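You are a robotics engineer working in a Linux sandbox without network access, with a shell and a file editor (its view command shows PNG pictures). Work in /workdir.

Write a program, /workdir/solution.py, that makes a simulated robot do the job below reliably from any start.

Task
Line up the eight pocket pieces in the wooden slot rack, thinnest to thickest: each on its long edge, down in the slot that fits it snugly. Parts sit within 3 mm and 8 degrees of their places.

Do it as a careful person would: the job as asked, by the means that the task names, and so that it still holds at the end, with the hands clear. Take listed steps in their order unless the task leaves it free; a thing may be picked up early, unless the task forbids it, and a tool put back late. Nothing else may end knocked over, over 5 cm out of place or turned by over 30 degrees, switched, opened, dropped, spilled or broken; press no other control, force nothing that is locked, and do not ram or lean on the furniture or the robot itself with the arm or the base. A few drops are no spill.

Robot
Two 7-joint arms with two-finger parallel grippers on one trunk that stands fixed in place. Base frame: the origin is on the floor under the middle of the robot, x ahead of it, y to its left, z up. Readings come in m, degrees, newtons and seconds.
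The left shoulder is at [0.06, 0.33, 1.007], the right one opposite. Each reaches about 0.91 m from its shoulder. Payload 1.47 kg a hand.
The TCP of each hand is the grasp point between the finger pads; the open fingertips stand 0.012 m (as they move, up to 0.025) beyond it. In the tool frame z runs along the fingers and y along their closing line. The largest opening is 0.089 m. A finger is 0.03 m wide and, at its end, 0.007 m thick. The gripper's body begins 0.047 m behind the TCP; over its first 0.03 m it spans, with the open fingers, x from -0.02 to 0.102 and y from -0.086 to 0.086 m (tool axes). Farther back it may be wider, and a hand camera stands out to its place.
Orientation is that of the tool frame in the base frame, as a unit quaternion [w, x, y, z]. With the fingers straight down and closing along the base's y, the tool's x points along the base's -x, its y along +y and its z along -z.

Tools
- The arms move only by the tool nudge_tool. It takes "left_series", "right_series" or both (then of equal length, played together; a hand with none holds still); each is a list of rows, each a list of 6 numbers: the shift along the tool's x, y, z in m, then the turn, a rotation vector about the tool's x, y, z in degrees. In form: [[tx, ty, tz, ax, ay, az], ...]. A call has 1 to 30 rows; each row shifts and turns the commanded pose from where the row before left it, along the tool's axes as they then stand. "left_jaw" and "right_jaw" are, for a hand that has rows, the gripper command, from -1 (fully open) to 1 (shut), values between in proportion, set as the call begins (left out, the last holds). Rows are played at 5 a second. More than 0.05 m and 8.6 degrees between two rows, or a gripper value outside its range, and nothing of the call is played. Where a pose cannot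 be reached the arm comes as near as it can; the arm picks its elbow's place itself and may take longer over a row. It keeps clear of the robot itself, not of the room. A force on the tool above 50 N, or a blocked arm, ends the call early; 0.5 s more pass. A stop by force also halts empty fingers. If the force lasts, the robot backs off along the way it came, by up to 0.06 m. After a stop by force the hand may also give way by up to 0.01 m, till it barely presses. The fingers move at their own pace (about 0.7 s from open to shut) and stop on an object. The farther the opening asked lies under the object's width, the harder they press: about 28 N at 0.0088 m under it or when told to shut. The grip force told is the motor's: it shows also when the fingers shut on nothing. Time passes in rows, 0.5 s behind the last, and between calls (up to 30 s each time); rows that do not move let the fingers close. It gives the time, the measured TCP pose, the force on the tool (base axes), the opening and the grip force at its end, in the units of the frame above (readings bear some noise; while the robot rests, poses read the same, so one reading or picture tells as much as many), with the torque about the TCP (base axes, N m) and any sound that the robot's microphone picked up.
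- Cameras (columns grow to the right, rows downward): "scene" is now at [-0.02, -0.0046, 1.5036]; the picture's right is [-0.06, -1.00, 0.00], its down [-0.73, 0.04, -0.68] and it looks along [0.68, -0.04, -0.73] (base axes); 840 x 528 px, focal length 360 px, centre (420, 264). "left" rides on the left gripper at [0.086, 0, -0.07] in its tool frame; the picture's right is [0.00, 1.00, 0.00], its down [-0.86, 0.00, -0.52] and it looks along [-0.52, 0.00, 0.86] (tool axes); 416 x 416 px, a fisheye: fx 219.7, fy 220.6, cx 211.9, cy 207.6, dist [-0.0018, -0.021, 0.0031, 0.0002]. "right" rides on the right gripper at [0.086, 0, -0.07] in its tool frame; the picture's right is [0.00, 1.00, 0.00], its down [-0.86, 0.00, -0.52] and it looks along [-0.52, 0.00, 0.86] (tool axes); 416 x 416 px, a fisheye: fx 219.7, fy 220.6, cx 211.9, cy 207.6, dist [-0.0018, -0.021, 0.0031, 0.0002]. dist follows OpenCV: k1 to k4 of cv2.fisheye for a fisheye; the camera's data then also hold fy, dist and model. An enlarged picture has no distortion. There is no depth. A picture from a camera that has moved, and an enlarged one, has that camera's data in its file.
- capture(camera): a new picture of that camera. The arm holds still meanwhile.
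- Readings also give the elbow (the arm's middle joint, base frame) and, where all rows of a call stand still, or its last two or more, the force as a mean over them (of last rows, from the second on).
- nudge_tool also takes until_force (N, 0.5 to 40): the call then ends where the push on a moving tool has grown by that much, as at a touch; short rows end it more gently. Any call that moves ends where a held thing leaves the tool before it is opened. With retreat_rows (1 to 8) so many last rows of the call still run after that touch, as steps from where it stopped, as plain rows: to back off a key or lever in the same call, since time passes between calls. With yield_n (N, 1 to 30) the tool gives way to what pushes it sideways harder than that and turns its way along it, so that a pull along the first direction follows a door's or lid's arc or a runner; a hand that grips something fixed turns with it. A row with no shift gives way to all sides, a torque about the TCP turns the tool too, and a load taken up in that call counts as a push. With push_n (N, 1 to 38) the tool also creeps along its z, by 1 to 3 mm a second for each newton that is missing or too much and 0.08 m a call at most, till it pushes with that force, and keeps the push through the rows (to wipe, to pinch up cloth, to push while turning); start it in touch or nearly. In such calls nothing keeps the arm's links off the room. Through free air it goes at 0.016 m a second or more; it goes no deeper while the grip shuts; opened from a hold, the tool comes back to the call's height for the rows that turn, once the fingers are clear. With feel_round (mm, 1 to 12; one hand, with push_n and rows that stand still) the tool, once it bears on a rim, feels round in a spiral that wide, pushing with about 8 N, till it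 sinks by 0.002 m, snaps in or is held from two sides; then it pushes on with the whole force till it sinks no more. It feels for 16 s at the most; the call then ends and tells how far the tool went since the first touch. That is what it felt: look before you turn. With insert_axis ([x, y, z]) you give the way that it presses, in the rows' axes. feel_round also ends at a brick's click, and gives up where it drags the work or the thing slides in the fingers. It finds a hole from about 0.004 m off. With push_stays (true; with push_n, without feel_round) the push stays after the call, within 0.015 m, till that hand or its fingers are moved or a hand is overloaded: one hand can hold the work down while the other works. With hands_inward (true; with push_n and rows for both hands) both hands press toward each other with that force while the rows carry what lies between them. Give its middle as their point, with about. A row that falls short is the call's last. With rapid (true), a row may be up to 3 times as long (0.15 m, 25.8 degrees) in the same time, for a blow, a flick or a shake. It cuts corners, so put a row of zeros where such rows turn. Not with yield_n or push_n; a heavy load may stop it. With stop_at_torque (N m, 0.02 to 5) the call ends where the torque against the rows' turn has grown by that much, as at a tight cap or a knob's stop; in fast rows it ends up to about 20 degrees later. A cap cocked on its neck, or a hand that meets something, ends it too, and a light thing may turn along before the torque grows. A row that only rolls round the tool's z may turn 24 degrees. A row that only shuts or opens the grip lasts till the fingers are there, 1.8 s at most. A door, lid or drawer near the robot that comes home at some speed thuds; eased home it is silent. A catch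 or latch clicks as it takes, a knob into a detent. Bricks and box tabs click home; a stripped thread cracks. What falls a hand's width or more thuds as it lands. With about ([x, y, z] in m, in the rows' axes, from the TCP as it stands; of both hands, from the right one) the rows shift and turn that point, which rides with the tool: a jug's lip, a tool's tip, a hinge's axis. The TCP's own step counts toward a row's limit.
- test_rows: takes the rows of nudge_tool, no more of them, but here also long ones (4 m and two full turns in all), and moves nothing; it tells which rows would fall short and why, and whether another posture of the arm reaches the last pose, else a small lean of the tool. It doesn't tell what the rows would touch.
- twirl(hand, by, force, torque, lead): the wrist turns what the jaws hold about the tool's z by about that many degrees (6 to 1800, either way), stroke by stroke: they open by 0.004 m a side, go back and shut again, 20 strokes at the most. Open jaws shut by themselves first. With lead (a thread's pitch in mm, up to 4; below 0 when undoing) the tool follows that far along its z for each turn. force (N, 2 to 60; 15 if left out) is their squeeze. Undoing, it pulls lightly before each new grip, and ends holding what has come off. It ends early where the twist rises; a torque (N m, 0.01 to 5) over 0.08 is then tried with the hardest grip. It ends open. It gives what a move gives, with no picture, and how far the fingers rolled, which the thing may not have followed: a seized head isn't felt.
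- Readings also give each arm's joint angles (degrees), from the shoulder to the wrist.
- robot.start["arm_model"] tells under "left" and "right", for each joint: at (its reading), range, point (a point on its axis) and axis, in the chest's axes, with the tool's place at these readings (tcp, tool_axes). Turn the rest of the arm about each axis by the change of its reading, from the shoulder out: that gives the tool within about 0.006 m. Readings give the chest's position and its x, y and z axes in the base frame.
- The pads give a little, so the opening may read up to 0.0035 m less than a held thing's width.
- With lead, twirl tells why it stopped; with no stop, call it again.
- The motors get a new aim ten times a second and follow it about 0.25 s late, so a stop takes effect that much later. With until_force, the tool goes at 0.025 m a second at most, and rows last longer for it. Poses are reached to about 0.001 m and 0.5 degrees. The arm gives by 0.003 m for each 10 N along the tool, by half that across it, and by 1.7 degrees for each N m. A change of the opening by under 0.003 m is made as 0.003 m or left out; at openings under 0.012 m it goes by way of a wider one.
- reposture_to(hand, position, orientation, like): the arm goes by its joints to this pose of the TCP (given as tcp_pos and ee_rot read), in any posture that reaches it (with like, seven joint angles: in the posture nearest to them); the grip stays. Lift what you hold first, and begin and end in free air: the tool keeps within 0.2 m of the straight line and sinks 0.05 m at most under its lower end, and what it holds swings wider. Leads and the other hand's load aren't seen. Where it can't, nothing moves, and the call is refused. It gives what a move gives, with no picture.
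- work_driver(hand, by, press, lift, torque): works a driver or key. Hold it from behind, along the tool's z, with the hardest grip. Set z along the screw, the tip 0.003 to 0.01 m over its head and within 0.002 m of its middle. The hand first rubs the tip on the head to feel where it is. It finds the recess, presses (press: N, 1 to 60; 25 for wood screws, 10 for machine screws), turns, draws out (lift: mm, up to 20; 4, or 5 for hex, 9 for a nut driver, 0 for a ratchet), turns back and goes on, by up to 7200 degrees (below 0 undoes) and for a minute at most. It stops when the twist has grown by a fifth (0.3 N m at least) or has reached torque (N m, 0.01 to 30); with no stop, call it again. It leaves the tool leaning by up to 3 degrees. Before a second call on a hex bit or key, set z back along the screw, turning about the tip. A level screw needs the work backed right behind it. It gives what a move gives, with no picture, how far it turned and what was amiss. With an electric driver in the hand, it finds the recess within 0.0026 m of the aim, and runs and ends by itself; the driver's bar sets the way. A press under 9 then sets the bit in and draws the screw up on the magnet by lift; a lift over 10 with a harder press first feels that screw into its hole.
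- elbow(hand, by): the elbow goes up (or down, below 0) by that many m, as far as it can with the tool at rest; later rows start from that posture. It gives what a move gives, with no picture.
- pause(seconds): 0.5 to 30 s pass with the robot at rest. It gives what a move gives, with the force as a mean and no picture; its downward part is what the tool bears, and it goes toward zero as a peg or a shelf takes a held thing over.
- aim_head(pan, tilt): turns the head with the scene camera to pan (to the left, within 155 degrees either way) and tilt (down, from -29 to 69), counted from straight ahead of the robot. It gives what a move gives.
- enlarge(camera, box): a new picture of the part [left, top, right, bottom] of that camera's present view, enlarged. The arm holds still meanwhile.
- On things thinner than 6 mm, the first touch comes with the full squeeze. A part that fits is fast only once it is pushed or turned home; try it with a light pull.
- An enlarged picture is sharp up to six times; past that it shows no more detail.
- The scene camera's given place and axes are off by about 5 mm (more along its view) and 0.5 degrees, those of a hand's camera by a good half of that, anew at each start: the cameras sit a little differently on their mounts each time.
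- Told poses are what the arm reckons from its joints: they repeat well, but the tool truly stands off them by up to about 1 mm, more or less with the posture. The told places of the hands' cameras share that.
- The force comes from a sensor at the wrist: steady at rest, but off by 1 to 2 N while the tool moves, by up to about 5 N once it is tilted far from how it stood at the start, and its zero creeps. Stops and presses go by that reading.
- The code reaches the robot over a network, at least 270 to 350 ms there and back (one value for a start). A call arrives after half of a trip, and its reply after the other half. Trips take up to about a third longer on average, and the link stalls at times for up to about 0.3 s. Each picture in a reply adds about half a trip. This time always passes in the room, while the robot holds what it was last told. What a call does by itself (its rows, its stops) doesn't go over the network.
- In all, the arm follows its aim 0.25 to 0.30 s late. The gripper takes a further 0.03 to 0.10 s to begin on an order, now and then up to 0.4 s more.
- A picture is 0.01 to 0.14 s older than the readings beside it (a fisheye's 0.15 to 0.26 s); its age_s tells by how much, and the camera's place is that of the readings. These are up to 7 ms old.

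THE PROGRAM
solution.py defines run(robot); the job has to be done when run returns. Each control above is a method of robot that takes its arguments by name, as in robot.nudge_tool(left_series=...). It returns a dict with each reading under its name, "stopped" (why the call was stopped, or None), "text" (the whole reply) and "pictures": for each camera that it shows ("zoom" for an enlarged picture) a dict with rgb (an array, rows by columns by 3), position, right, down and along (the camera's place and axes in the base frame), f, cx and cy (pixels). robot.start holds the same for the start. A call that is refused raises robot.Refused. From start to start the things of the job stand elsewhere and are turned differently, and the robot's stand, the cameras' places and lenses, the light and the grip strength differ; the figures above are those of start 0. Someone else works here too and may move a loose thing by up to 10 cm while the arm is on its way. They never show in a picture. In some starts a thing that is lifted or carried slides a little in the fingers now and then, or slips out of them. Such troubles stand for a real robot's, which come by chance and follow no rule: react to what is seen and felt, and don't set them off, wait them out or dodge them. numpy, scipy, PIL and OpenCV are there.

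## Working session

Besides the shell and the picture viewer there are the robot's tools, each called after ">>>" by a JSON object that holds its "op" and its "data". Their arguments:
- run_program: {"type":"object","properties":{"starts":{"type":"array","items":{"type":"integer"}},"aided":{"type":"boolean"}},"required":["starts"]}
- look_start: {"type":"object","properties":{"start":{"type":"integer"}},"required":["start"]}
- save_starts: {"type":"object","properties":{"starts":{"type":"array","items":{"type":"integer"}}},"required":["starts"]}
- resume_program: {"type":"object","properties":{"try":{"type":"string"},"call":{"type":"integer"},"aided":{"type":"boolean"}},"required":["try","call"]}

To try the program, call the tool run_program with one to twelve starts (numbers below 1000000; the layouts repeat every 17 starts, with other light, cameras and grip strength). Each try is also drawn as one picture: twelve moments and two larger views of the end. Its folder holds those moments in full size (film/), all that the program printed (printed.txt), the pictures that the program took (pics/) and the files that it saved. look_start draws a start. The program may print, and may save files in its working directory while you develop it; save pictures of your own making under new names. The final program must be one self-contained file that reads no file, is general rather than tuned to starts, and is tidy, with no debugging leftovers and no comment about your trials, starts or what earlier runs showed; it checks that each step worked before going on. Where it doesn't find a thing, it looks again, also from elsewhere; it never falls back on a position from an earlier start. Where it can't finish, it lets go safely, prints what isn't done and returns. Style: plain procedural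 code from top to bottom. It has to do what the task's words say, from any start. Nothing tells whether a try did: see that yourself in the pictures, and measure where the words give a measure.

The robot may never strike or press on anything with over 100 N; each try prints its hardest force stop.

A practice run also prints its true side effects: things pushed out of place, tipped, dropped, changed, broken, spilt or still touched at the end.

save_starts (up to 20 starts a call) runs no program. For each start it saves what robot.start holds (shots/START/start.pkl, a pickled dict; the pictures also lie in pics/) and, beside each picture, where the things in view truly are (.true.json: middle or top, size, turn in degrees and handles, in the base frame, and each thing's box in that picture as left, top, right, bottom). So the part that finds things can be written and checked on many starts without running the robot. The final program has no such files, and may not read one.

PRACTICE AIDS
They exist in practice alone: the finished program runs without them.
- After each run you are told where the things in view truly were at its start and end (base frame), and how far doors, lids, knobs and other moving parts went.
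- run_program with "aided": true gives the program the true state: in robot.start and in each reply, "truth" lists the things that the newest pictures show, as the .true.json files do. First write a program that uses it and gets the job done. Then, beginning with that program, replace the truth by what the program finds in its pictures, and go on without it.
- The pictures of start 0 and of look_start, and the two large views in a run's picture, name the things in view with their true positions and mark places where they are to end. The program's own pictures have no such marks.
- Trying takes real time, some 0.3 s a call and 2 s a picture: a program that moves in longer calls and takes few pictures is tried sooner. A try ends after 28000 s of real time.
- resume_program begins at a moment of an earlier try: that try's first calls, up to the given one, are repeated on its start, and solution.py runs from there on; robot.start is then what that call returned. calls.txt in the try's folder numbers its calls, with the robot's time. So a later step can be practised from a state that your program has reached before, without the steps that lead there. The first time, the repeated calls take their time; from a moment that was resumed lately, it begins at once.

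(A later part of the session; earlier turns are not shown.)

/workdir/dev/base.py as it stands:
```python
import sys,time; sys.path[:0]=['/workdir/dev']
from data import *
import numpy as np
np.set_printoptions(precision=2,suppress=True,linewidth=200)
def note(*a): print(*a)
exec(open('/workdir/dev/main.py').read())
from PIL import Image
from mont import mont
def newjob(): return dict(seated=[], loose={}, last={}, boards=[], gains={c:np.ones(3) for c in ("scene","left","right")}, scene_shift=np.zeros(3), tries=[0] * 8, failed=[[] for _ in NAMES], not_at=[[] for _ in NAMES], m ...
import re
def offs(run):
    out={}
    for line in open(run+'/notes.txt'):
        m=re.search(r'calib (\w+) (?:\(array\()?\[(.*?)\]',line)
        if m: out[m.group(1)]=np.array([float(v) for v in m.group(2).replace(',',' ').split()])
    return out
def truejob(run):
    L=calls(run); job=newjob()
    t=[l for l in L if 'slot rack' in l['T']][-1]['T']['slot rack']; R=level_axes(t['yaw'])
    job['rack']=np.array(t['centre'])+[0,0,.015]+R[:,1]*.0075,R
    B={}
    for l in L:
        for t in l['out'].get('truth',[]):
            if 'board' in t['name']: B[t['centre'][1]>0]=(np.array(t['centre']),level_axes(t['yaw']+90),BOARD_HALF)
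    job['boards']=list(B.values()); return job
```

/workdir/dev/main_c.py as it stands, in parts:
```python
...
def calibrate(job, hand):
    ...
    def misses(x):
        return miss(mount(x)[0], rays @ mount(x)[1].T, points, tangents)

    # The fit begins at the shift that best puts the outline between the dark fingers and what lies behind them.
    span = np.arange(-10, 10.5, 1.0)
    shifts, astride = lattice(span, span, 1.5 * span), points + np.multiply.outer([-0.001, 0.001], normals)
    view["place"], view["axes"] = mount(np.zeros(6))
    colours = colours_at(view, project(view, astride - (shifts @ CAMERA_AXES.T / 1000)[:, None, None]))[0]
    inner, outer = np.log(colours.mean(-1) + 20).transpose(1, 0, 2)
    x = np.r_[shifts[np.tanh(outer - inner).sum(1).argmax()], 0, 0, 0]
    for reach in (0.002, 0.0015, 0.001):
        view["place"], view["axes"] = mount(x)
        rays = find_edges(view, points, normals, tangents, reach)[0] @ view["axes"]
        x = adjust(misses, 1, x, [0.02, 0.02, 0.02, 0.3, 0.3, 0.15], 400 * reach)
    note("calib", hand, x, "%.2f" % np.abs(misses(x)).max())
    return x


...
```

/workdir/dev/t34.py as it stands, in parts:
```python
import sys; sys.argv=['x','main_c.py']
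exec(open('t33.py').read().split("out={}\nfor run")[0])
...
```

View /workdir/dev/v.png

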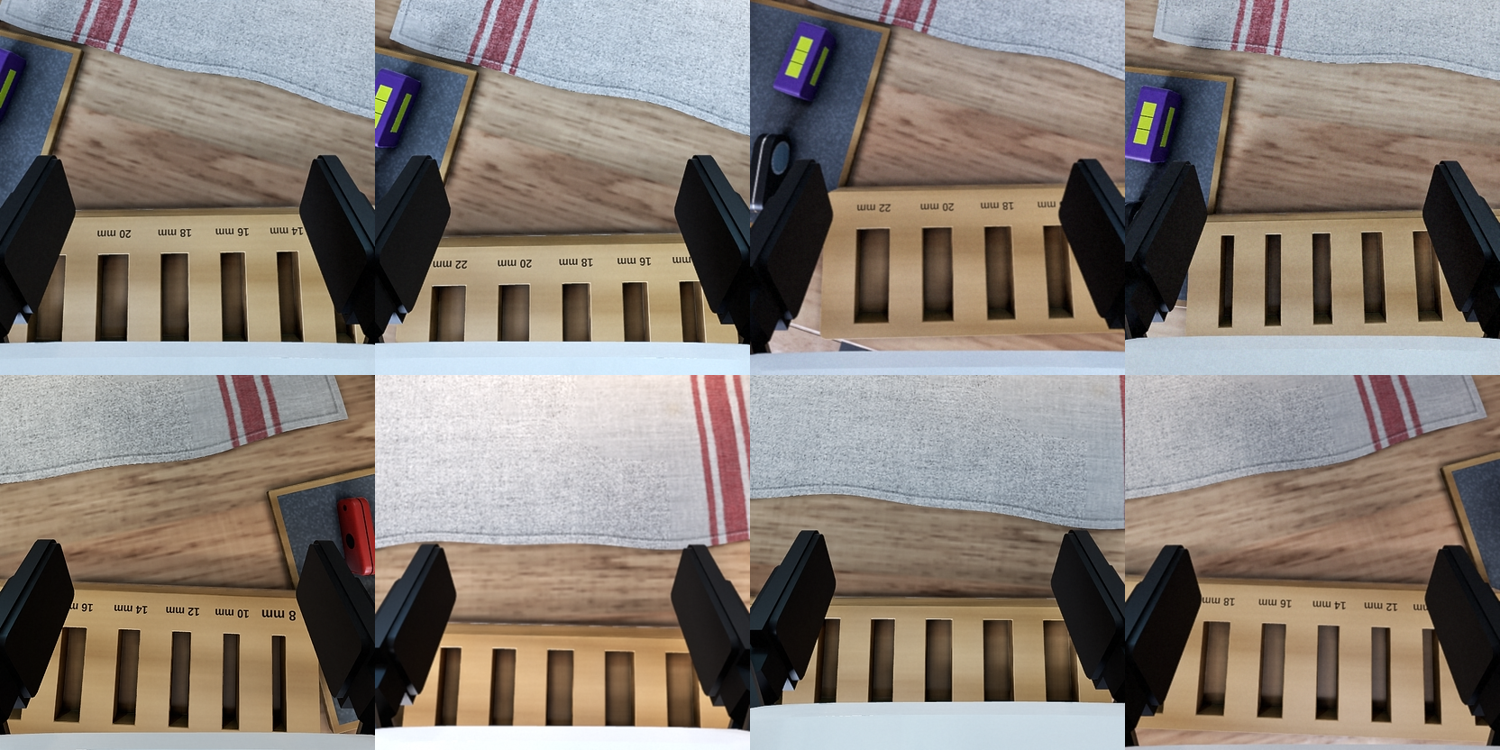

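```bash
cd /workdir/dev && for v in "(np.tanh(2 * (outer - inner)) - inner)" "(np.tanh(3 * (outer - inner)) - 0.5 * inner)" "(np.tanh(outer - inner) - inner)"; do echo "== $v"; python - "$v" <<'E'
import sys
s=open('main_c.py').read()
open('main_d.py','w').write(s.replace("np.tanh(outer - inner).sum(1)",sys.argv[1]+".sum(1)"))
E
python t33.py main_d.py; done
```

```text
== (np.tanh(2 * (outer - inner)) - inner)
('018_start100', 'right') [0.23 0.23] [0.02, 0.03] [ 0.24 -0.29 -2.43  0.   -0.    0.23]
('018_start100', 'left') [1.1 1.1] [0.01, 0.03] [ -1.04  -0.18 -13.75  -0.03  -0.02  -0.17]
('018_start102', 'left') [0.58 0.58] [0.01, 0.05] [ 0.98 -6.35 -8.67  0.03 -0.02 -0.37]
('018_start103', 'right') [0.92 0.92] [0.03, 0.02] [-1.46 -4.2  -6.84  0.   -0.01 -0.13]
('018_start105', 'left') [0.61 0.61] [0.02, 0.01] [-0.82 -1.27 -9.06 -0.03 -0.03 -0.75]
('018_start107', 'right') [3.59 1.62 2.05] [0.04, 0.03, 0.02] [ 1.06 -0.73 -7.17 -0.    0.   -0.7 ]
('018_start107', 'left') [2.13 2.13] [0.01, 0.03] [-8.19 -7.21 -3.94  0.05 -0.12 -0.79]
('018_start108', 'left') [6.73 6.73] [0.01, 0.01] [  0.2   -3.71 -13.2   -0.     0.01   0.26]
('018_start109', 'right') [5.55 5.55] [0.02, 0.02] [  2.44  -5.49 -13.95   0.01   0.03   0.08]
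('018_start109', 'left') [0.93 0.93] [0.01, 0.01] [ 0.94 -0.4  -7.08 -0.02  0.   -0.02]
('018_start111', 'left') [2.89 2.89] [0.03, 0.01] [ -0.46  -1.08 -13.18  -0.03  -0.01  -0.1 ]
('019_start109', 'right') [2.89 2.89] [0.02, 0.03] [ 2.98 -2.25 -9.49 -0.01  0.03  0.74]
('019_start112', 'right') [0.93 0.93] [0.02, 0.01] [  0.14  -1.83 -11.65  -0.01   0.02   0.86]
('019_start113', 'right') [1.69 1.69] [0.06, 0.02] [-1.6  -6.09 -7.16  0.02  0.03 -0.24]
('019_start113', 'left') [5.15 5.15] [0.03, 0.04] [ 1.24 -0.   -7.12 -0.01  0.02 -0.66]
('019_start114', 'right') [4.92 4.92] [0.04, 0.01] [  1.34  -3.72 -10.11   0.04  -0.02  -0.61]
('019_start114', 'left') [1.46 1.46] [0.05, 0.03] [-0.84 -3.66 -9.12  0.01 -0.01  0.73]
('019_start115', 'right') [0.33 0.33] [0.01, 0.03] [-2.   -1.14 -8.48 -0.01 -0.02  0.67]
('019_start115', 'left') [2.42 2.42] [0.03, 0.02] [-1.44 -4.53 -9.94  0.01 -0.03 -0.94]
('019_start116', 'left') [0.99 0.99] [0.01, 0.03] [-1.08 -0.31  3.17  0.01 -0.02  0.02]
('019_start122', 'right') [0.81 0.81] [0.03, 0.02] [  0.25  -1.08 -13.36  -0.03   0.03  -0.4 ]
('019_start124', 'right') [3.08 3.08] [0.55, 0.02] [-6.01 -4.97 -5.81  0.14  0.02 -0.33]
('019_start126', 'right') [0.82 0.82] [0.02, 0.03] [-1.03 -5.55 -5.9   0.03 -0.03 -0.1 ]
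('019_start126', 'left') [ 0.02  0.04 12.86  0.02] [0.02, 0.04, 0.79, 0.03] [-2.11 -2.13 -5.58  0.02  0.01  0.78]
('020_start15', 'left') [1.34 1.34] [0.04, 0.01] [-0.86 -3.12 -6.4   0.02  0.    0.27]
('020_start4', 'right') [2.61 2.61] [0.02, 0.02] [  2.07  -1.84 -10.15  -0.03   0.04   0.31]
('020_start4', 'left') [0.68 0.68] [0.02, 0.01] [ -0.09  -6.33 -13.68   0.02   0.01   0.76]
('020_start5', 'right') [0.88 0.88] [0.04, 0.02] [ 0.31 -3.39 -7.86  0.01 -0.01 -0.08]
('021_start15', 'left') [0.29 0.29] [0.04, 0.02] [-1.94 -4.18 -4.53  0.02 -0.02 -0.86]
('021_start29', 'right') [0.85 0.85] [0.04, 0.02] [ 0.12 -3.36 -7.07  0.02  0.02  0.12]
('021_start4', 'right') [1.82 1.82] [0.04, 0.01] [  1.66  -3.26 -12.42  -0.01   0.04   1.5 ]
('023_start130', 'left') [0.94 0.94] [0.03, 0.02] [  0.28  -6.91 -13.32   0.02  -0.01  -0.56]
('023_start131', 'right') [1.93 0.1  0.01] [0.03, 0.02, 0.01] [ -1.75  -1.23 -12.21  -0.04  -0.01   0.17]
('023_start131', 'left') [2.28 2.28] [0.02, 0.02] [-1.98 -3.87 -6.79  0.03  0.01  0.74]
('023_start132', 'right') [0.8 0.8] [0.02, 0.02] [ -0.7   -3.91 -11.34   0.01   0.     0.52]
('023_start133', 'right') [0.55 0.55] [0.01, 0.02] [ -1.65  -2.82 -15.55  -0.01  -0.02   0.35]
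('023_start133', 'left') [0.09 0.48 0.07] [0.03, 0.03, 0.02] [-2.8  -1.61 -7.44  0.01 -0.03  0.  ]
('023_start134', 'right') [0.09 0.04 1.49] [0.02, 0.05, 0.04] [-0.47 -2.34 -3.79  0.03 -0.    0.68]
('023_start134', 'left') [1.56 1.56] [0.02, 0.03] [-0.29 -4.82 -6.42  0.01 -0.01 -0.6 ]
('023_start135', 'right') [0.17 0.18 5.54] [0.01, 0.02, 0.03] [ 0.44 -6.96 -6.5   0.05  0.    0.01]
('023_start135', 'left') [0.92 0.92] [0.02, 0.01] [  0.34  -2.97 -12.22  -0.01  -0.02  -0.77]
('023_start136', 'right') [4.97 4.97] [0.02, 0.02] [ -0.45  -6.11 -12.39   0.02  -0.01   0.07]
('023_start136', 'left') [0.14 0.02 4.57 0.03] [0.03, 0.02, 0.02, 0.02] [ -0.88  -4.   -11.69   0.    -0.02  -0.72]
('023_start139', 'left') [2.1  3.31 6.77] [0.01, 0.07, 0.01] [-5.86 -6.13 -6.5   0.04 -0.04  0.24]
('023_start141', 'left') [1.02 1.02] [0.01, 0.02] [ 0.24  1.71 -7.83 -0.04  0.01  0.41]
('024_start12', 'right') [2.33 2.33] [0.02, 0.02] [ -0.63  -2.96 -16.01  -0.02  -0.01   0.5 ]
('024_start12', 'left') [0.82 0.82] [0.02, 0.01] [-0.77 -4.23 -4.85  0.02 -0.01  0.04]
('024_start4', 'left') [0.64 0.64] [0.03, 0.02] [ -0.11  -6.35 -13.65   0.02   0.01   0.74]
('024_start5', 'right') [0.9 0.9] [0.04, 0.01] [ 1.01 -2.97 -8.61 -0.01 -0.    0.65]
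('025_start1', 'right') [0.37 0.24 0.29 1.75] [0.62, 0.01, 0.05, 0.01] [-0.89 -2.91 -2.99  0.01  0.   -0.03]
('025_start1', 'left') [0.78 0.78] [0.01, 0.02] [-3.5  -3.99  0.86  0.04  0.01  0.85]
('025_start13', 'right') [3.48 3.48] [0.03, 0.02] [-1.5  -0.91 -1.66 -0.01 -0.01 -0.36]
('025_start15', 'left') [1.35 1.35] [0.04, 0.02] [-1.69 -4.03 -4.85  0.01 -0.01 -0.6 ]
('025_start5', 'right') [0.86 0.86] [0.04, 0.02] [ 0.34 -3.41 -7.81  0.01 -0.01 -0.05]
('026_start1', 'left') [0.85 0.85] [0.04, 0.03] [-1.94 -4.84 -4.97  0.04 -0.   -0.06]
('026_start13', 'right') [3.52 3.52] [0.03, 0.02] [ 1.51 -1.67 -7.84 -0.02  0.03  0.08]
('026_start13', 'left') [2.75 2.75] [0.01, 0.02] [-2.28 -2.72 -9.04  0.   -0.03 -0.17]
('026_start4', 'left') [0.77 0.77] [0.02, 0.02] [ -0.59  -6.62 -13.16   0.02  -0.     0.23]
('027_start1', 'left') [0.72 0.72] [0.04, 0.03] [-1.27 -5.2  -4.37  0.06  0.03  0.68]
('027_start12', 'right') [3.27 3.27] [0.03, 0.02] [ -0.51  -2.91 -16.08  -0.02  -0.01   0.61]
('027_start12', 'left') [2.71 2.71] [0.02, 0.02] [ 1.74 -2.6  -0.05  0.04  0.02 -0.01]
('027_start3', 'right') [0.9 0.9] [0.01, 0.04] [ 0.69 -3.34 -8.97  0.    0.03  0.29]
('027_start3', 'left') [2.56 2.56] [0.01, 0.01] [ 0.06 -3.18 -8.22  0.    0.01 -0.1 ]
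('028_start1', 'right') [0.46 0.03 0.16 0.06 0.06] [0.6, 0.02, 0.08, 0.01, 0.01] [-0.89 -2.91 -2.98  0.02  0.   -0.03]
('028_start1', 'left') [0.81 0.81] [0.02, 0.01] [-3.46 -3.97  0.87  0.05  0.    0.86]
('028_start12', 'right') [0.83 0.83] [0.03, 0.01] [ -0.5   -2.91 -16.11  -0.02  -0.01   0.62]
('028_start12', 'left') [2.81 2.81] [0.01, 0.02] [ 1.64 -2.7   0.07  0.03  0.02 -0.13]
('029_start142', 'right') [4.68 4.68] [0.02, 0.04] [-0.39 -2.74  3.14  0.05  0.01 -0.01]
('029_start143', 'right') [0.86 0.86] [0.02, 0.01] [-0.03 -2.15 -8.14 -0.01 -0.02 -0.82]
('029_start143', 'left') [0.95 0.95] [0.01, 0.01] [ 1.69 -1.19 -8.3  -0.01  0.04  0.79]
('029_start144', 'left') [0.83 0.83] [0.01, 0.02] [  1.33  -4.12 -10.64  -0.    -0.01  -0.31]
('029_start147', 'left') [0.96 0.96] [0.01, 0.02] [  0.05  -4.84 -10.39   0.01  -0.     0.  ]
('029_start150', 'right') [0.22 8.75 0.09 0.09] [0.02, 0.03, 0.02, 0.03] [ -0.83  -8.8  -14.67   0.02  -0.01   0.17]
('029_start150', 'left') [4.11 4.11] [0.01, 0.01] [-1.17 -4.55 -5.47  0.03 -0.02 -0.17]
('029_start151', 'left') [2.76 2.76] [0.03, 0.03] [-5.44 -9.81 -5.89  0.1  -0.13 -1.22]
('029_start153', 'right') [0.02 5.89 0.14 0.06 5.87] [0.02, 0.01, 0.02, 0.02, 0.01] [-0.08 -7.01 -2.53  0.05  0.01 -0.33]
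('029_start153', 'left') [2.47 2.47] [0.02, 0.01] [ 0.81 -2.71 -9.89 -0.01  0.   -0.22]
144 309 77
[1.9  2.23 4.22 0.03 0.03 0.45] [ 8.19  9.81 16.11  0.14  0.13  1.5 ]
== (np.tanh(3 * (outer - inner)) - 0.5 * inner)
('018_start100', 'right') [0.23 0.23] [0.02, 0.03] [ 0.24 -0.29 -2.43  0.   -0.    0.23]
('018_start100', 'left') [1.1 1.1] [0.01, 0.03] [ -1.04  -0.18 -13.75  -0.03  -0.02  -0.17]
('018_start101', 'right') [4.84 4.84] [0.06, 0.01] [-2.19 -5.2  -6.96 -0.01 -0.05  0.1 ]
('018_start102', 'left') [2.79 2.79] [0.02, 0.01] [ 1.41 -2.08 -3.5   0.03 -0.03 -0.96]
('018_start105', 'right') [4.88 4.88] [0.03, 0.06] [  1.73  -2.57 -12.56  -0.01   0.01  -0.07]
('018_start105', 'left') [0.61 0.61] [0.02, 0.01] [-0.82 -1.27 -9.06 -0.03 -0.03 -0.75]
('018_start107', 'right') [0.07 0.03 3.39] [0.01, 0.03, 0.02] [ 1.06 -0.73 -7.17 -0.    0.   -0.7 ]
('018_start108', 'right') [4.98 4.98] [0.01, 0.02] [-0.39 -7.55 -9.76  0.04 -0.   -0.01]
('018_start108', 'left') [2.62 2.62] [0.01, 0.01] [ 1.39  0.28 -0.4  -0.01  0.01  0.01]
('018_start111', 'left') [2.89 2.89] [0.03, 0.01] [ -0.46  -1.08 -13.18  -0.03  -0.01  -0.1 ]
('019_start109', 'right') [0.86 0.86] [0.01, 0.02] [ 3.96 -1.13 -4.02 -0.    0.03 -0.83]
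('019_start112', 'right') [0.93 0.93] [0.02, 0.01] [  0.14  -1.83 -11.65  -0.01   0.02   0.86]
('019_start113', 'right') [3.1 3.1] [0.02, 0.02] [ 1.35 -0.61  0.56 -0.01  0.02 -0.06]
('019_start114', 'left') [5.18 5.18] [0.05, 0.03] [-0.84 -3.66 -9.12  0.01 -0.01  0.73]
('019_start115', 'right') [0.33 0.33] [0.01, 0.03] [-2.   -1.14 -8.48 -0.01 -0.02  0.67]
('019_start116', 'left') [0.99 0.99] [0.01, 0.03] [-1.08 -0.31  3.17  0.01 -0.02  0.02]
('019_start122', 'right') [4.97 4.97] [0.02, 0.02] [  0.83  -1.48 -12.69  -0.01   0.04   0.25]
('019_start126', 'right') [0.82 0.82] [0.02, 0.03] [-1.03 -5.55 -5.9   0.03 -0.03 -0.1 ]
('020_start4', 'left') [5.09 5.09] [0.01, 0.01] [ -0.6   -6.63 -13.15   0.02  -0.01   0.21]
('020_start5', 'right') [0.88 0.88] [0.04, 0.02] [ 0.31 -3.39 -7.86  0.01 -0.01 -0.08]
('021_start15', 'left') [2.93 2.93] [0.02, 0.02] [ 0.12 -1.98 -3.68  0.    0.01 -0.38]
('021_start29', 'right') [0.85 0.85] [0.04, 0.02] [ 0.12 -3.36 -7.07  0.02  0.02  0.12]
('021_start4', 'right') [0.91 0.91] [0.02, 0.05] [-0.45  0.24 -6.1  -0.03  0.02  0.42]
('021_start4', 'left') [2.9 2.9] [0.03, 0.01] [-2.37 -4.95 -8.1   0.02  0.    0.98]
('023_start130', 'right') [0.85 0.85] [0.02, 0.01] [-0.86  0.79 -2.36 -0.01  0.01  1.04]
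('023_start130', 'left') [0.94 0.94] [0.03, 0.02] [  0.28  -6.91 -13.32   0.02  -0.01  -0.56]
('023_start131', 'right') [1.93 0.1  0.01] [0.03, 0.02, 0.01] [ -1.75  -1.23 -12.21  -0.04  -0.01   0.17]
('023_start131', 'left') [3.12 3.12] [0.04, 0.02] [ -3.02  -6.56 -12.01   0.02   0.    -0.17]
('023_start132', 'right') [3.04 3.04] [0.02, 0.02] [-2.87 -2.67 -5.82  0.01 -0.01  0.78]
('023_start133', 'right') [0.55 0.55] [0.01, 0.02] [ -1.65  -2.82 -15.55  -0.01  -0.02   0.35]
('023_start133', 'left') [0.09 0.48 0.07] [0.03, 0.03, 0.02] [-2.8  -1.61 -7.44  0.01 -0.03  0.  ]
('023_start134', 'right') [0.09 0.04 1.49] [0.02, 0.05, 0.04] [-0.47 -2.34 -3.79  0.03 -0.    0.68]
('023_start134', 'left') [3.44 3.44] [0.01, 0.02] [ 0.31 -4.28 -7.36  0.01  0.01  0.06]
('023_start135', 'right') [0.17 0.18 5.54] [0.01, 0.02, 0.03] [ 0.44 -6.96 -6.5   0.05  0.    0.01]
('023_start135', 'left') [0.92 0.92] [0.02, 0.01] [  0.34  -2.97 -12.22  -0.01  -0.02  -0.77]
('023_start136', 'right') [4.97 4.97] [0.02, 0.02] [ -0.45  -6.11 -12.39   0.02  -0.01   0.07]
('023_start136', 'left') [0.14 0.02 1.92 0.03] [0.03, 0.02, 0.02, 0.02] [ -0.88  -4.   -11.69   0.    -0.02  -0.72]
('023_start138', 'right') [2.56 2.56] [0.01, 0.01] [ 0.82 -3.58 -2.94  0.03  0.01  0.16]
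('023_start138', 'left') [2.56 2.56] [0.01, 0.03] [ 1.9  -0.09 -4.02 -0.01  0.03  0.05]
('023_start139', 'left') [4.78 0.12 0.16] [0.02, 0.02, 0.01] [-1.71 -2.86  0.18  0.04 -0.03 -0.09]
('023_start141', 'left') [1.02 1.02] [0.01, 0.02] [ 0.24  1.71 -7.83 -0.04  0.01  0.41]
('024_start12', 'left') [2.94 2.94] [0.01, 0.01] [-0.77 -4.23 -4.85  0.02 -0.01  0.04]
('024_start4', 'left') [0.64 0.64] [0.03, 0.02] [ -0.11  -6.35 -13.65   0.02   0.01   0.74]
('024_start5', 'right') [0.9 0.9] [0.04, 0.01] [ 1.01 -2.97 -8.61 -0.01 -0.    0.65]
('025_start1', 'right') [0.43 0.56 4.39 1.64] [0.62, 0.01, 0.01, 0.01] [-0.64 -3.05 -2.72 -0.08 -0.11  0.06]
('025_start1', 'left') [0.78 0.78] [0.01, 0.02] [-3.5  -3.99  0.86  0.04  0.01  0.85]
('025_start13', 'right') [4.78 4.78] [0.02, 0.02] [ 1.4   1.46  1.21 -0.02  0.02  0.03]
('025_start13', 'left') [2.55 2.55] [0.01, 0.03] [-2.24 -2.71 -9.06  0.   -0.04 -0.15]
('025_start5', 'right') [0.86 0.86] [0.04, 0.02] [ 0.34 -3.41 -7.81  0.01 -0.01 -0.05]
('025_start5', 'left') [2.69 2.69] [0.01, 0.01] [ -2.63  -3.86 -10.11   0.01  -0.02   0.18]
('026_start1', 'left') [0.83 0.83] [0.02, 0.01] [-3.48 -3.97  0.85  0.05 -0.    0.85]
('026_start4', 'left') [0.77 0.77] [0.02, 0.02] [ -0.59  -6.62 -13.16   0.02  -0.     0.23]
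('027_start1', 'left') [0.69 0.69] [0.03, 0.01] [-3.45 -3.98  0.84  0.05 -0.01  0.85]
('027_start12', 'left') [2.71 2.71] [0.02, 0.02] [ 1.74 -2.6  -0.05  0.04  0.02 -0.01]
('027_start3', 'right') [0.85 0.85] [0.01, 0.01] [ 0.69 -3.34 -8.97  0.    0.03  0.29]
('027_start3', 'left') [2.56 2.56] [0.01, 0.01] [ 0.06 -3.18 -8.22  0.    0.01 -0.1 ]
('028_start1', 'right') [0.46 0.03 0.16 0.06 0.06] [0.6, 0.02, 0.08, 0.01, 0.01] [-0.89 -2.91 -2.98  0.02  0.   -0.03]
('028_start1', 'left') [0.81 0.81] [0.02, 0.01] [-3.46 -3.97  0.87  0.05  0.    0.86]
('028_start12', 'right') [3.27 3.27] [0.02, 0.02] [ -2.95  -1.79 -10.12  -0.    -0.01   0.67]
('028_start12', 'left') [2.81 2.81] [0.01, 0.02] [ 1.64 -2.7   0.07  0.03  0.02 -0.13]
('029_start143', 'right') [0.86 0.86] [0.02, 0.01] [-0.03 -2.15 -8.14 -0.01 -0.02 -0.82]
('029_start143', 'left') [0.95 0.95] [0.01, 0.01] [ 1.69 -1.19 -8.3  -0.01  0.04  0.79]
('029_start147', 'right') [2.77 2.77] [0.02, 0.01] [ 4.51 -4.58 -8.89  0.02  0.04  0.13]
('029_start147', 'left') [0.96 0.96] [0.01, 0.02] [  0.05  -4.84 -10.39   0.01  -0.     0.  ]
('029_start149', 'left') [0.74 0.74] [0.03, 0.01] [ 1.85 -1.07 -8.04 -0.01  0.02  0.65]
('029_start150', 'right') [0.03 0.03 0.01 8.75] [0.03, 0.03, 0.03, 0.03] [-1.27 -5.93 -6.49  0.03 -0.01  0.76]
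('029_start151', 'left') [0.92 0.92] [0.01, 0.01] [-0.65 -4.72 -2.29  0.03 -0.03 -0.65]
('029_start152', 'right') [2.77 2.77] [0.01, 0.03] [-4.27 -1.66 -5.38  0.   -0.02  0.74]
('029_start153', 'left') [0.94 0.94] [0.03, 0.01] [-2.36 -0.26 -1.96 -0.01 -0.01  0.82]
144 309 69
[1.98 2.07 4.46 0.02 0.02 0.46] [ 7.12  7.55 16.04  0.08  0.11  1.04]
== (np.tanh(outer - inner) - inner)
('018_start100', 'right') [0.23 0.23] [0.02, 0.03] [ 0.24 -0.29 -2.43  0.   -0.    0.23]
('018_start100', 'left') [1.1 1.1] [0.01, 0.03] [ -1.04  -0.18 -13.75  -0.03  -0.02  -0.17]
('018_start102', 'left') [0.58 0.58] [0.01, 0.05] [ 0.98 -6.35 -8.67  0.03 -0.02 -0.37]
('018_start105', 'left') [0.61 0.61] [0.02, 0.01] [-0.82 -1.27 -9.06 -0.03 -0.03 -0.75]
('018_start107', 'right') [0.07 0.03 3.39] [0.01, 0.03, 0.02] [ 1.06 -0.73 -7.17 -0.    0.   -0.7 ]
('018_start107', 'left') [2.13 2.13] [0.01, 0.03] [-8.19 -7.21 -3.94  0.05 -0.12 -0.79]
('018_start109', 'right') [7.17 7.17] [0.01, 0.02] [  4.14 -10.41  -0.59   0.07   0.05   0.23]
('018_start109', 'left') [0.93 0.93] [0.01, 0.01] [ 0.94 -0.4  -7.08 -0.02  0.   -0.02]
('018_start111', 'left') [2.89 2.89] [0.03, 0.01] [ -0.46  -1.08 -13.18  -0.03  -0.01  -0.1 ]
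('019_start109', 'right') [7.23 7.23] [0.01, 0.03] [  4.16 -10.41  -0.61   0.07   0.05   0.23]
('019_start112', 'right') [0.93 0.93] [0.02, 0.01] [  0.14  -1.83 -11.65  -0.01   0.02   0.86]
('019_start113', 'right') [1.69 1.69] [0.06, 0.02] [-1.6  -6.09 -7.16  0.02  0.03 -0.24]
('019_start113', 'left') [5.15 5.15] [0.03, 0.04] [ 1.24 -0.   -7.12 -0.01  0.02 -0.66]
('019_start114', 'left') [1.46 1.46] [0.05, 0.03] [-0.84 -3.66 -9.12  0.01 -0.01  0.73]
('019_start115', 'right') [0.33 0.33] [0.01, 0.03] [-2.   -1.14 -8.48 -0.01 -0.02  0.67]
('019_start116', 'left') [0.99 0.99] [0.01, 0.03] [-1.08 -0.31  3.17  0.01 -0.02  0.02]
('019_start122', 'right') [0.81 0.81] [0.03, 0.02] [  0.25  -1.08 -13.36  -0.03   0.03  -0.4 ]
('019_start124', 'right') [3.08 3.08] [0.55, 0.02] [-6.01 -4.97 -5.81  0.14  0.02 -0.33]
('019_start124', 'left') [1.69 1.69] [0.02, 0.01] [-6.28 -3.06 -9.11 -0.01 -0.06 -0.43]
('019_start126', 'right') [1.06 1.06] [0.02, 0.12] [ -1.14  -8.46 -11.     0.04  -0.04  -0.19]
('019_start126', 'left') [ 0.02  0.04 12.86  0.02] [0.02, 0.04, 0.79, 0.03] [-2.11 -2.13 -5.58  0.02  0.01  0.78]
('020_start15', 'right') [4.78 4.78] [0.02, 0.02] [-1.85  3.03 -1.04 -0.02  0.01  0.1 ]
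('020_start15', 'left') [1.34 1.34] [0.04, 0.01] [-0.86 -3.12 -6.4   0.02  0.    0.27]
('020_start4', 'right') [3.95 3.95] [0.02, 0.02] [-0.48  0.24 -6.11 -0.03  0.02  0.41]
('020_start4', 'left') [5.09 5.09] [0.01, 0.01] [-0.67 -3.23 -3.57  0.03 -0.    0.11]
('020_start5', 'right') [0.88 0.88] [0.04, 0.02] [ 0.31 -3.39 -7.86  0.01 -0.01 -0.08]
('021_start15', 'left') [0.29 0.29] [0.04, 0.02] [-1.94 -4.18 -4.53  0.02 -0.02 -0.86]
('021_start29', 'right') [0.85 0.85] [0.04, 0.02] [ 0.12 -3.36 -7.07  0.02  0.02  0.12]
('021_start4', 'right') [0.72 0.72] [0.04, 0.03] [  1.66  -3.26 -12.42  -0.01   0.04   1.5 ]
('021_start4', 'left') [5.06 5.06] [0.01, 0.01] [-0.65 -3.23 -3.6   0.03 -0.    0.12]
('023_start130', 'left') [0.94 0.94] [0.03, 0.02] [  0.28  -6.91 -13.32   0.02  -0.01  -0.56]
('023_start131', 'right') [4.86 0.05 0.08] [0.03, 0.02, 0.01] [ -1.79  -1.21 -12.26  -0.04  -0.     0.13]
('023_start131', 'left') [2.28 2.28] [0.02, 0.02] [-1.98 -3.87 -6.79  0.03  0.01  0.74]
('023_start132', 'right') [0.8 0.8] [0.02, 0.02] [ -0.7   -3.91 -11.34   0.01   0.     0.52]
('023_start133', 'left') [0.22 0.45 5.59] [0.03, 0.03, 0.02] [-2.77 -1.67 -7.38  0.01 -0.04  0.03]
('023_start134', 'right') [0.09 0.04 1.49] [0.02, 0.05, 0.04] [-0.47 -2.34 -3.79  0.03 -0.    0.68]
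('023_start134', 'left') [4. 4.] [0.02, 0.01] [-1.11 -7.22 -7.22  0.04 -0.01  0.22]
('023_start135', 'left') [0.92 0.92] [0.02, 0.01] [  0.34  -2.97 -12.22  -0.01  -0.02  -0.77]
('023_start136', 'right') [2.3 2.3] [0.02, 0.1] [ -0.45  -6.11 -12.39   0.02  -0.01   0.07]
('023_start136', 'left') [0.11 0.1  4.92 0.04] [0.02, 0.01, 0.02, 0.02] [ -0.18  -3.46 -12.58   0.    -0.01   0.01]
('023_start138', 'right') [4.75 4.75] [0.01, 0.01] [ 3.25 -5.79 -6.85  0.03  0.04 -0.08]
('023_start139', 'left') [1.58 3.24 6.12] [0.03, 0.07, 0.01] [-5.51 -8.23 -3.    0.07 -0.04  0.57]
('023_start140', 'left') [2.15 2.15] [0.04, 0.01] [-0.44 -7.98 -4.84  0.06  0.06  1.59]
('023_start141', 'left') [1.02 1.02] [0.01, 0.02] [ 0.24  1.71 -7.83 -0.04  0.01  0.41]
('024_start12', 'right') [5.35 5.35] [0.02, 0.02] [-1.86 -8.2  -7.16  0.04 -0.05 -0.83]
('024_start12', 'left') [2.94 2.94] [0.01, 0.01] [-0.77 -4.23 -4.85  0.02 -0.01  0.04]
('024_start4', 'left') [5.1 5.1] [0.01, 0.02] [ -0.62  -6.6  -13.21   0.02  -0.     0.21]
('024_start5', 'right') [0.9 0.9] [0.04, 0.01] [ 1.01 -2.97 -8.61 -0.01 -0.    0.65]
('025_start1', 'right') [0.37 0.24 0.29 1.75] [0.62, 0.01, 0.05, 0.01] [-0.89 -2.91 -2.99  0.01  0.   -0.03]
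('025_start1', 'left') [0.78 0.78] [0.01, 0.02] [-3.5  -3.99  0.86  0.04  0.01  0.85]
('025_start13', 'left') [0.83 0.83] [0.03, 0.03] [-3.86 -1.13 -4.38  0.01 -0.03  0.7 ]
('025_start15', 'left') [1.35 1.35] [0.04, 0.02] [-1.69 -4.03 -4.85  0.01 -0.01 -0.6 ]
('025_start4', 'right') [4.03 4.03] [0.05, 0.03] [  2.18  -3.62 -11.72  -0.01   0.06   2.08]
('025_start4', 'left') [5.11 5.11] [0.02, 0.01] [-0.68 -3.22 -3.56  0.03  0.01  0.12]
('025_start5', 'right') [0.86 0.86] [0.04, 0.02] [ 0.34 -3.41 -7.81  0.01 -0.01 -0.05]
('026_start1', 'left') [0.83 0.83] [0.02, 0.01] [-3.48 -3.97  0.85  0.05 -0.    0.85]
('026_start13', 'left') [2.63 2.63] [0.03, 0.02] [-2.08  0.44 -0.03  0.01 -0.02 -0.15]
('026_start4', 'right') [3.91 3.91] [0.04, 0.05] [-0.4   0.16 -6.   -0.05 -0.01  0.46]
('026_start4', 'left') [5.08 5.08] [0.01, 0.02] [-0.68 -3.24 -3.58  0.03  0.    0.1 ]
('027_start1', 'left') [0.69 0.69] [0.03, 0.01] [-3.45 -3.98  0.84  0.05 -0.01  0.85]
('027_start12', 'right') [4.08 4.08] [0.03, 0.01] [-1.11 -0.18 -5.44 -0.01 -0.02 -0.22]
('027_start12', 'left') [2.71 2.71] [0.02, 0.02] [ 1.74 -2.6  -0.05  0.04  0.02 -0.01]
('027_start3', 'right') [5.15 5.15] [0.01, 0.04] [-0.02 -2.97 -9.59  0.    0.02 -0.46]
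('028_start1', 'right') [0.46 0.03 0.16 0.06 0.06] [0.6, 0.02, 0.08, 0.01, 0.01] [-0.89 -2.91 -2.98  0.02  0.   -0.03]
('028_start1', 'left') [0.81 0.81] [0.02, 0.01] [-3.46 -3.97  0.87  0.05  0.    0.86]
('028_start12', 'right') [0.93 0.93] [0.01, 0.03] [-1.   -6.62 -9.85  0.02 -0.02  0.05]
('028_start12', 'left') [2.81 2.81] [0.01, 0.02] [ 1.64 -2.7   0.07  0.03  0.02 -0.13]
('029_start143', 'left') [0.95 0.95] [0.01, 0.01] [ 1.69 -1.19 -8.3  -0.01  0.04  0.79]
('029_start144', 'left') [0.83 0.83] [0.01, 0.02] [  1.33  -4.12 -10.64  -0.    -0.01  -0.31]
('029_start146', 'right') [5.56 5.56] [0.01, 0.0] [  1.5   -2.7  -13.47  -0.02   0.01  -0.09]
('029_start146', 'left') [4.97 4.97] [0.02, 0.02] [ -1.04  -0.03 -14.43  -0.03  -0.03  -0.12]
('029_start147', 'right') [3.38 3.38] [0.02, 0.01] [ 1.99 -2.4  -4.82  0.01  0.03  0.4 ]
('029_start147', 'left') [0.96 0.96] [0.01, 0.02] [  0.05  -4.84 -10.39   0.01  -0.     0.  ]
('029_start148', 'right') [2.98 2.98] [0.01, 0.02] [  0.61  -4.74 -15.83   0.     0.02  -0.02]
('029_start149', 'right') [1.71 1.71] [0.01, 0.01] [-4.7  -6.68 -7.05  0.04 -0.02  0.44]
('029_start149', 'left') [4.96 4.96] [0.02, 0.02] [ 0.48 -8.56 -0.22  0.07  0.02  0.78]
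('029_start150', 'right') [4.45 5.64 4.82 4.4 ] [0.02, 0.61, 0.04, 0.03] [ -0.83  -8.8  -14.67   0.02  -0.01   0.17]
('029_start151', 'left') [5.6 5.6] [0.03, 0.01] [-5.44 -9.81 -5.89  0.1  -0.13 -1.22]
('029_start153', 'right') [0.06 0.09 0.09 0.01 5.91] [0.02, 0.02, 0.02, 0.02, 0.01] [-0.08 -7.   -2.59  0.05  0.01 -0.33]
144 309 79
[2.01 2.61 4.12 0.03 0.03 0.48] [ 8.19 10.41 16.04  0.14  0.13  2.08]
```

```bash
cd /workdir/dev && for v in "np.tanh((outer - inner) / 50)" "(np.tanh((outer - inner) / 50) * (inner < 45))" "(np.tanh((outer - inner) / 80) * (inner < 40))" ; do echo "== $v"; python - "$v" <<'E'
import sys
s=open('main_c.py').read().replace("np.log(colours.mean(-1) + 20).transpose","colours.mean(-1).transpose")
open('main_d.py','w').write(s.replace("np.tanh(outer - inner).sum(1)",sys.argv[1]+".sum(1)"))
E
python t33.py main_d.py | tail -14 | cut -c1-110; done
```

```text
== np.tanh((outer - inner) / 50)
('019_start126', 'left') [0.44 0.13 2.89 0.15] [0.34, 0.03, 0.51, 0.02] [-2.44  0.62  3.96  0.03 -0.03  0.12]
('023_start131', 'right') [1.25 0.01 0.04] [0.02, 0.02, 0.02] [-1.63  1.   -1.35 -0.03 -0.01  0.07]
('023_start134', 'right') [0.4  0.02 0.08] [0.01, 0.04, 0.02] [ 1.21 -0.78  0.54  0.02 -0.01 -0.17]
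('023_start135', 'right') [0.86 0.   0.06] [0.48, 0.01, 0.05] [ 0.28 -3.44  2.51  0.04  0.   -0.1 ]
('023_start136', 'left') [0.53 0.54 4.46 0.54] [0.58, 0.03, 0.22, 0.01] [-0.01 -1.13 -0.57 -0.11  0.15  0.08]
('023_start139', 'left') [0.68 0.06 0.07] [0.01, 0.03, 0.02] [-4.01 -1.75  5.18  0.05 -0.05 -0.03]
('025_start1', 'right') [0.42 0.08 0.2  0.08] [0.59, 0.01, 0.08, 0.01] [ 1.47 -1.72  2.12  0.02  0.02 -0.2 ]
('028_start1', 'right') [0.43 0.06 0.17 0.03 0.02] [0.56, 0.01, 0.07, 0.01, 0.01] [ 1.52 -1.71  2.1   0.02  0.
('029_start150', 'right') [0.09 1.34 0.01 0.04] [0.01, 0.01, 0.01, 0.01] [ 0.4  -4.16 -2.03  0.03 -0.02 -0.14]
144 309 9
[1.59 1.77 3.31 0.02 0.02 0.16] [5.18 4.16 7.91 0.11 0.15 0.55]
== (np.tanh((outer - inner) / 50) * (inner < 45))
('019_start112', 'left') [2.64 2.64] [0.02, 0.01] [-0.82  2.27 -1.79 -0.02 -0.04 -0.26]
('019_start115', 'right') [0.5 0.5] [0.01, 0.01] [-2.27 -0.96 -8.78 -0.01 -0.01  0.41]
('019_start122', 'right') [2.74 2.74] [0.02, 0.03] [ 0.86  1.57 -3.23 -0.01  0.03  0.27]
('019_start126', 'left') [0.44 0.13 2.89 0.15] [0.34, 0.03, 0.51, 0.02] [-2.44  0.62  3.96  0.03 -0.03  0.12]
('023_start131', 'right') [1.25 0.01 0.04] [0.02, 0.02, 0.02] [-1.63  1.   -1.35 -0.03 -0.01  0.07]
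('023_start134', 'right') [0.4  0.02 0.07] [0.01, 0.05, 0.02] [ 1.22 -0.78  0.54  0.02 -0.01 -0.17]
('023_start135', 'right') [0.86 0.   0.06] [0.48, 0.01, 0.05] [ 0.28 -3.44  2.51  0.04  0.   -0.1 ]
('023_start136', 'left') [1.06 0.07 5.96 0.06] [0.58, 0.03, 0.01, 0.01] [-0.15 -1.08 -1.54  0.02  0.    0.1 ]
('023_start139', 'left') [0.68 0.06 0.07] [0.01, 0.03, 0.02] [-4.01 -1.75  5.18  0.05 -0.05 -0.03]
('025_start1', 'right') [0.42 0.08 0.2  0.08] [0.59, 0.01, 0.08, 0.01] [ 1.47 -1.72  2.12  0.02  0.02 -0.2 ]
('028_start1', 'right') [0.43 0.06 0.17 0.03 0.02] [0.56, 0.01, 0.07, 0.01, 0.01] [ 1.52 -1.71  2.1   0.02  0.
('029_start150', 'right') [0.02 0.03 0.02 5.42] [0.03, 0.03, 0.03, 0.01] [-1.27 -5.93 -6.49  0.03 -0.01  0.76]
144 309 13
[1.64 1.81 3.43 0.02 0.02 0.16] [5.18 5.93 8.78 0.05 0.06 0.76]
== (np.tanh((outer - inner) / 80) * (inner < 40))
('023_start139', 'right') [0.04 0.05 5.67] [0.01, 0.01, 0.01] [-4.06  1.34  6.47  0.01 -0.05 -0.07]
('023_start139', 'left') [0.68 0.06 0.07] [0.01, 0.03, 0.02] [-4.01 -1.75  5.18  0.05 -0.05 -0.03]
('023_start140', 'right') [3.01 3.01] [0.02, 0.04] [ 0.77 -3.52 -3.14  0.03  0.    0.04]
('023_start141', 'right') [2.73 2.73] [0.03, 0.01] [  2.95  -0.62 -11.12  -0.03   0.02   0.69]
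('025_start1', 'right') [0.42 0.07 0.2  0.08] [0.59, 0.01, 0.08, 0.01] [ 1.47 -1.72  2.12  0.02  0.02 -0.2 ]
('025_start5', 'right') [2.83 2.83] [0.01, 0.02] [ 0.39 -0.2   1.1   0.01 -0.01 -0.01]
('027_start12', 'left') [2.78 2.78] [0.02, 0.01] [-0.88 -1.64  5.14  0.04 -0.01 -0.14]
('028_start1', 'right') [0.43 0.07 5.65 0.02 0.03] [0.56, 0.01, 0.52, 0.01, 0.01] [ 1.51 -1.71  2.1   0.02  0.
('028_start12', 'left') [2.79 2.79] [0.01, 0.0] [-0.87 -1.65  5.13  0.04 -0.01 -0.13]
('029_start149', 'right') [2.72 2.72] [0.01, 0.01] [-3.12 -2.19  4.65  0.03 -0.02 -0.04]
('029_start149', 'left') [2.82 2.82] [0.01, 0.01] [ 1.11  1.58  1.58  0.01  0.01 -0.  ]
('029_start150', 'right') [1.78 1.8  0.47 4.44] [0.03, 0.02, 0.01, 0.01] [-1.98 -5.45 -7.25  0.02 -0.03  0.02]
144 309 31
[1.73 1.81 3.74 0.03 0.03 0.2 ] [ 5.18  5.45 11.12  0.15  0.16  1.35]
```

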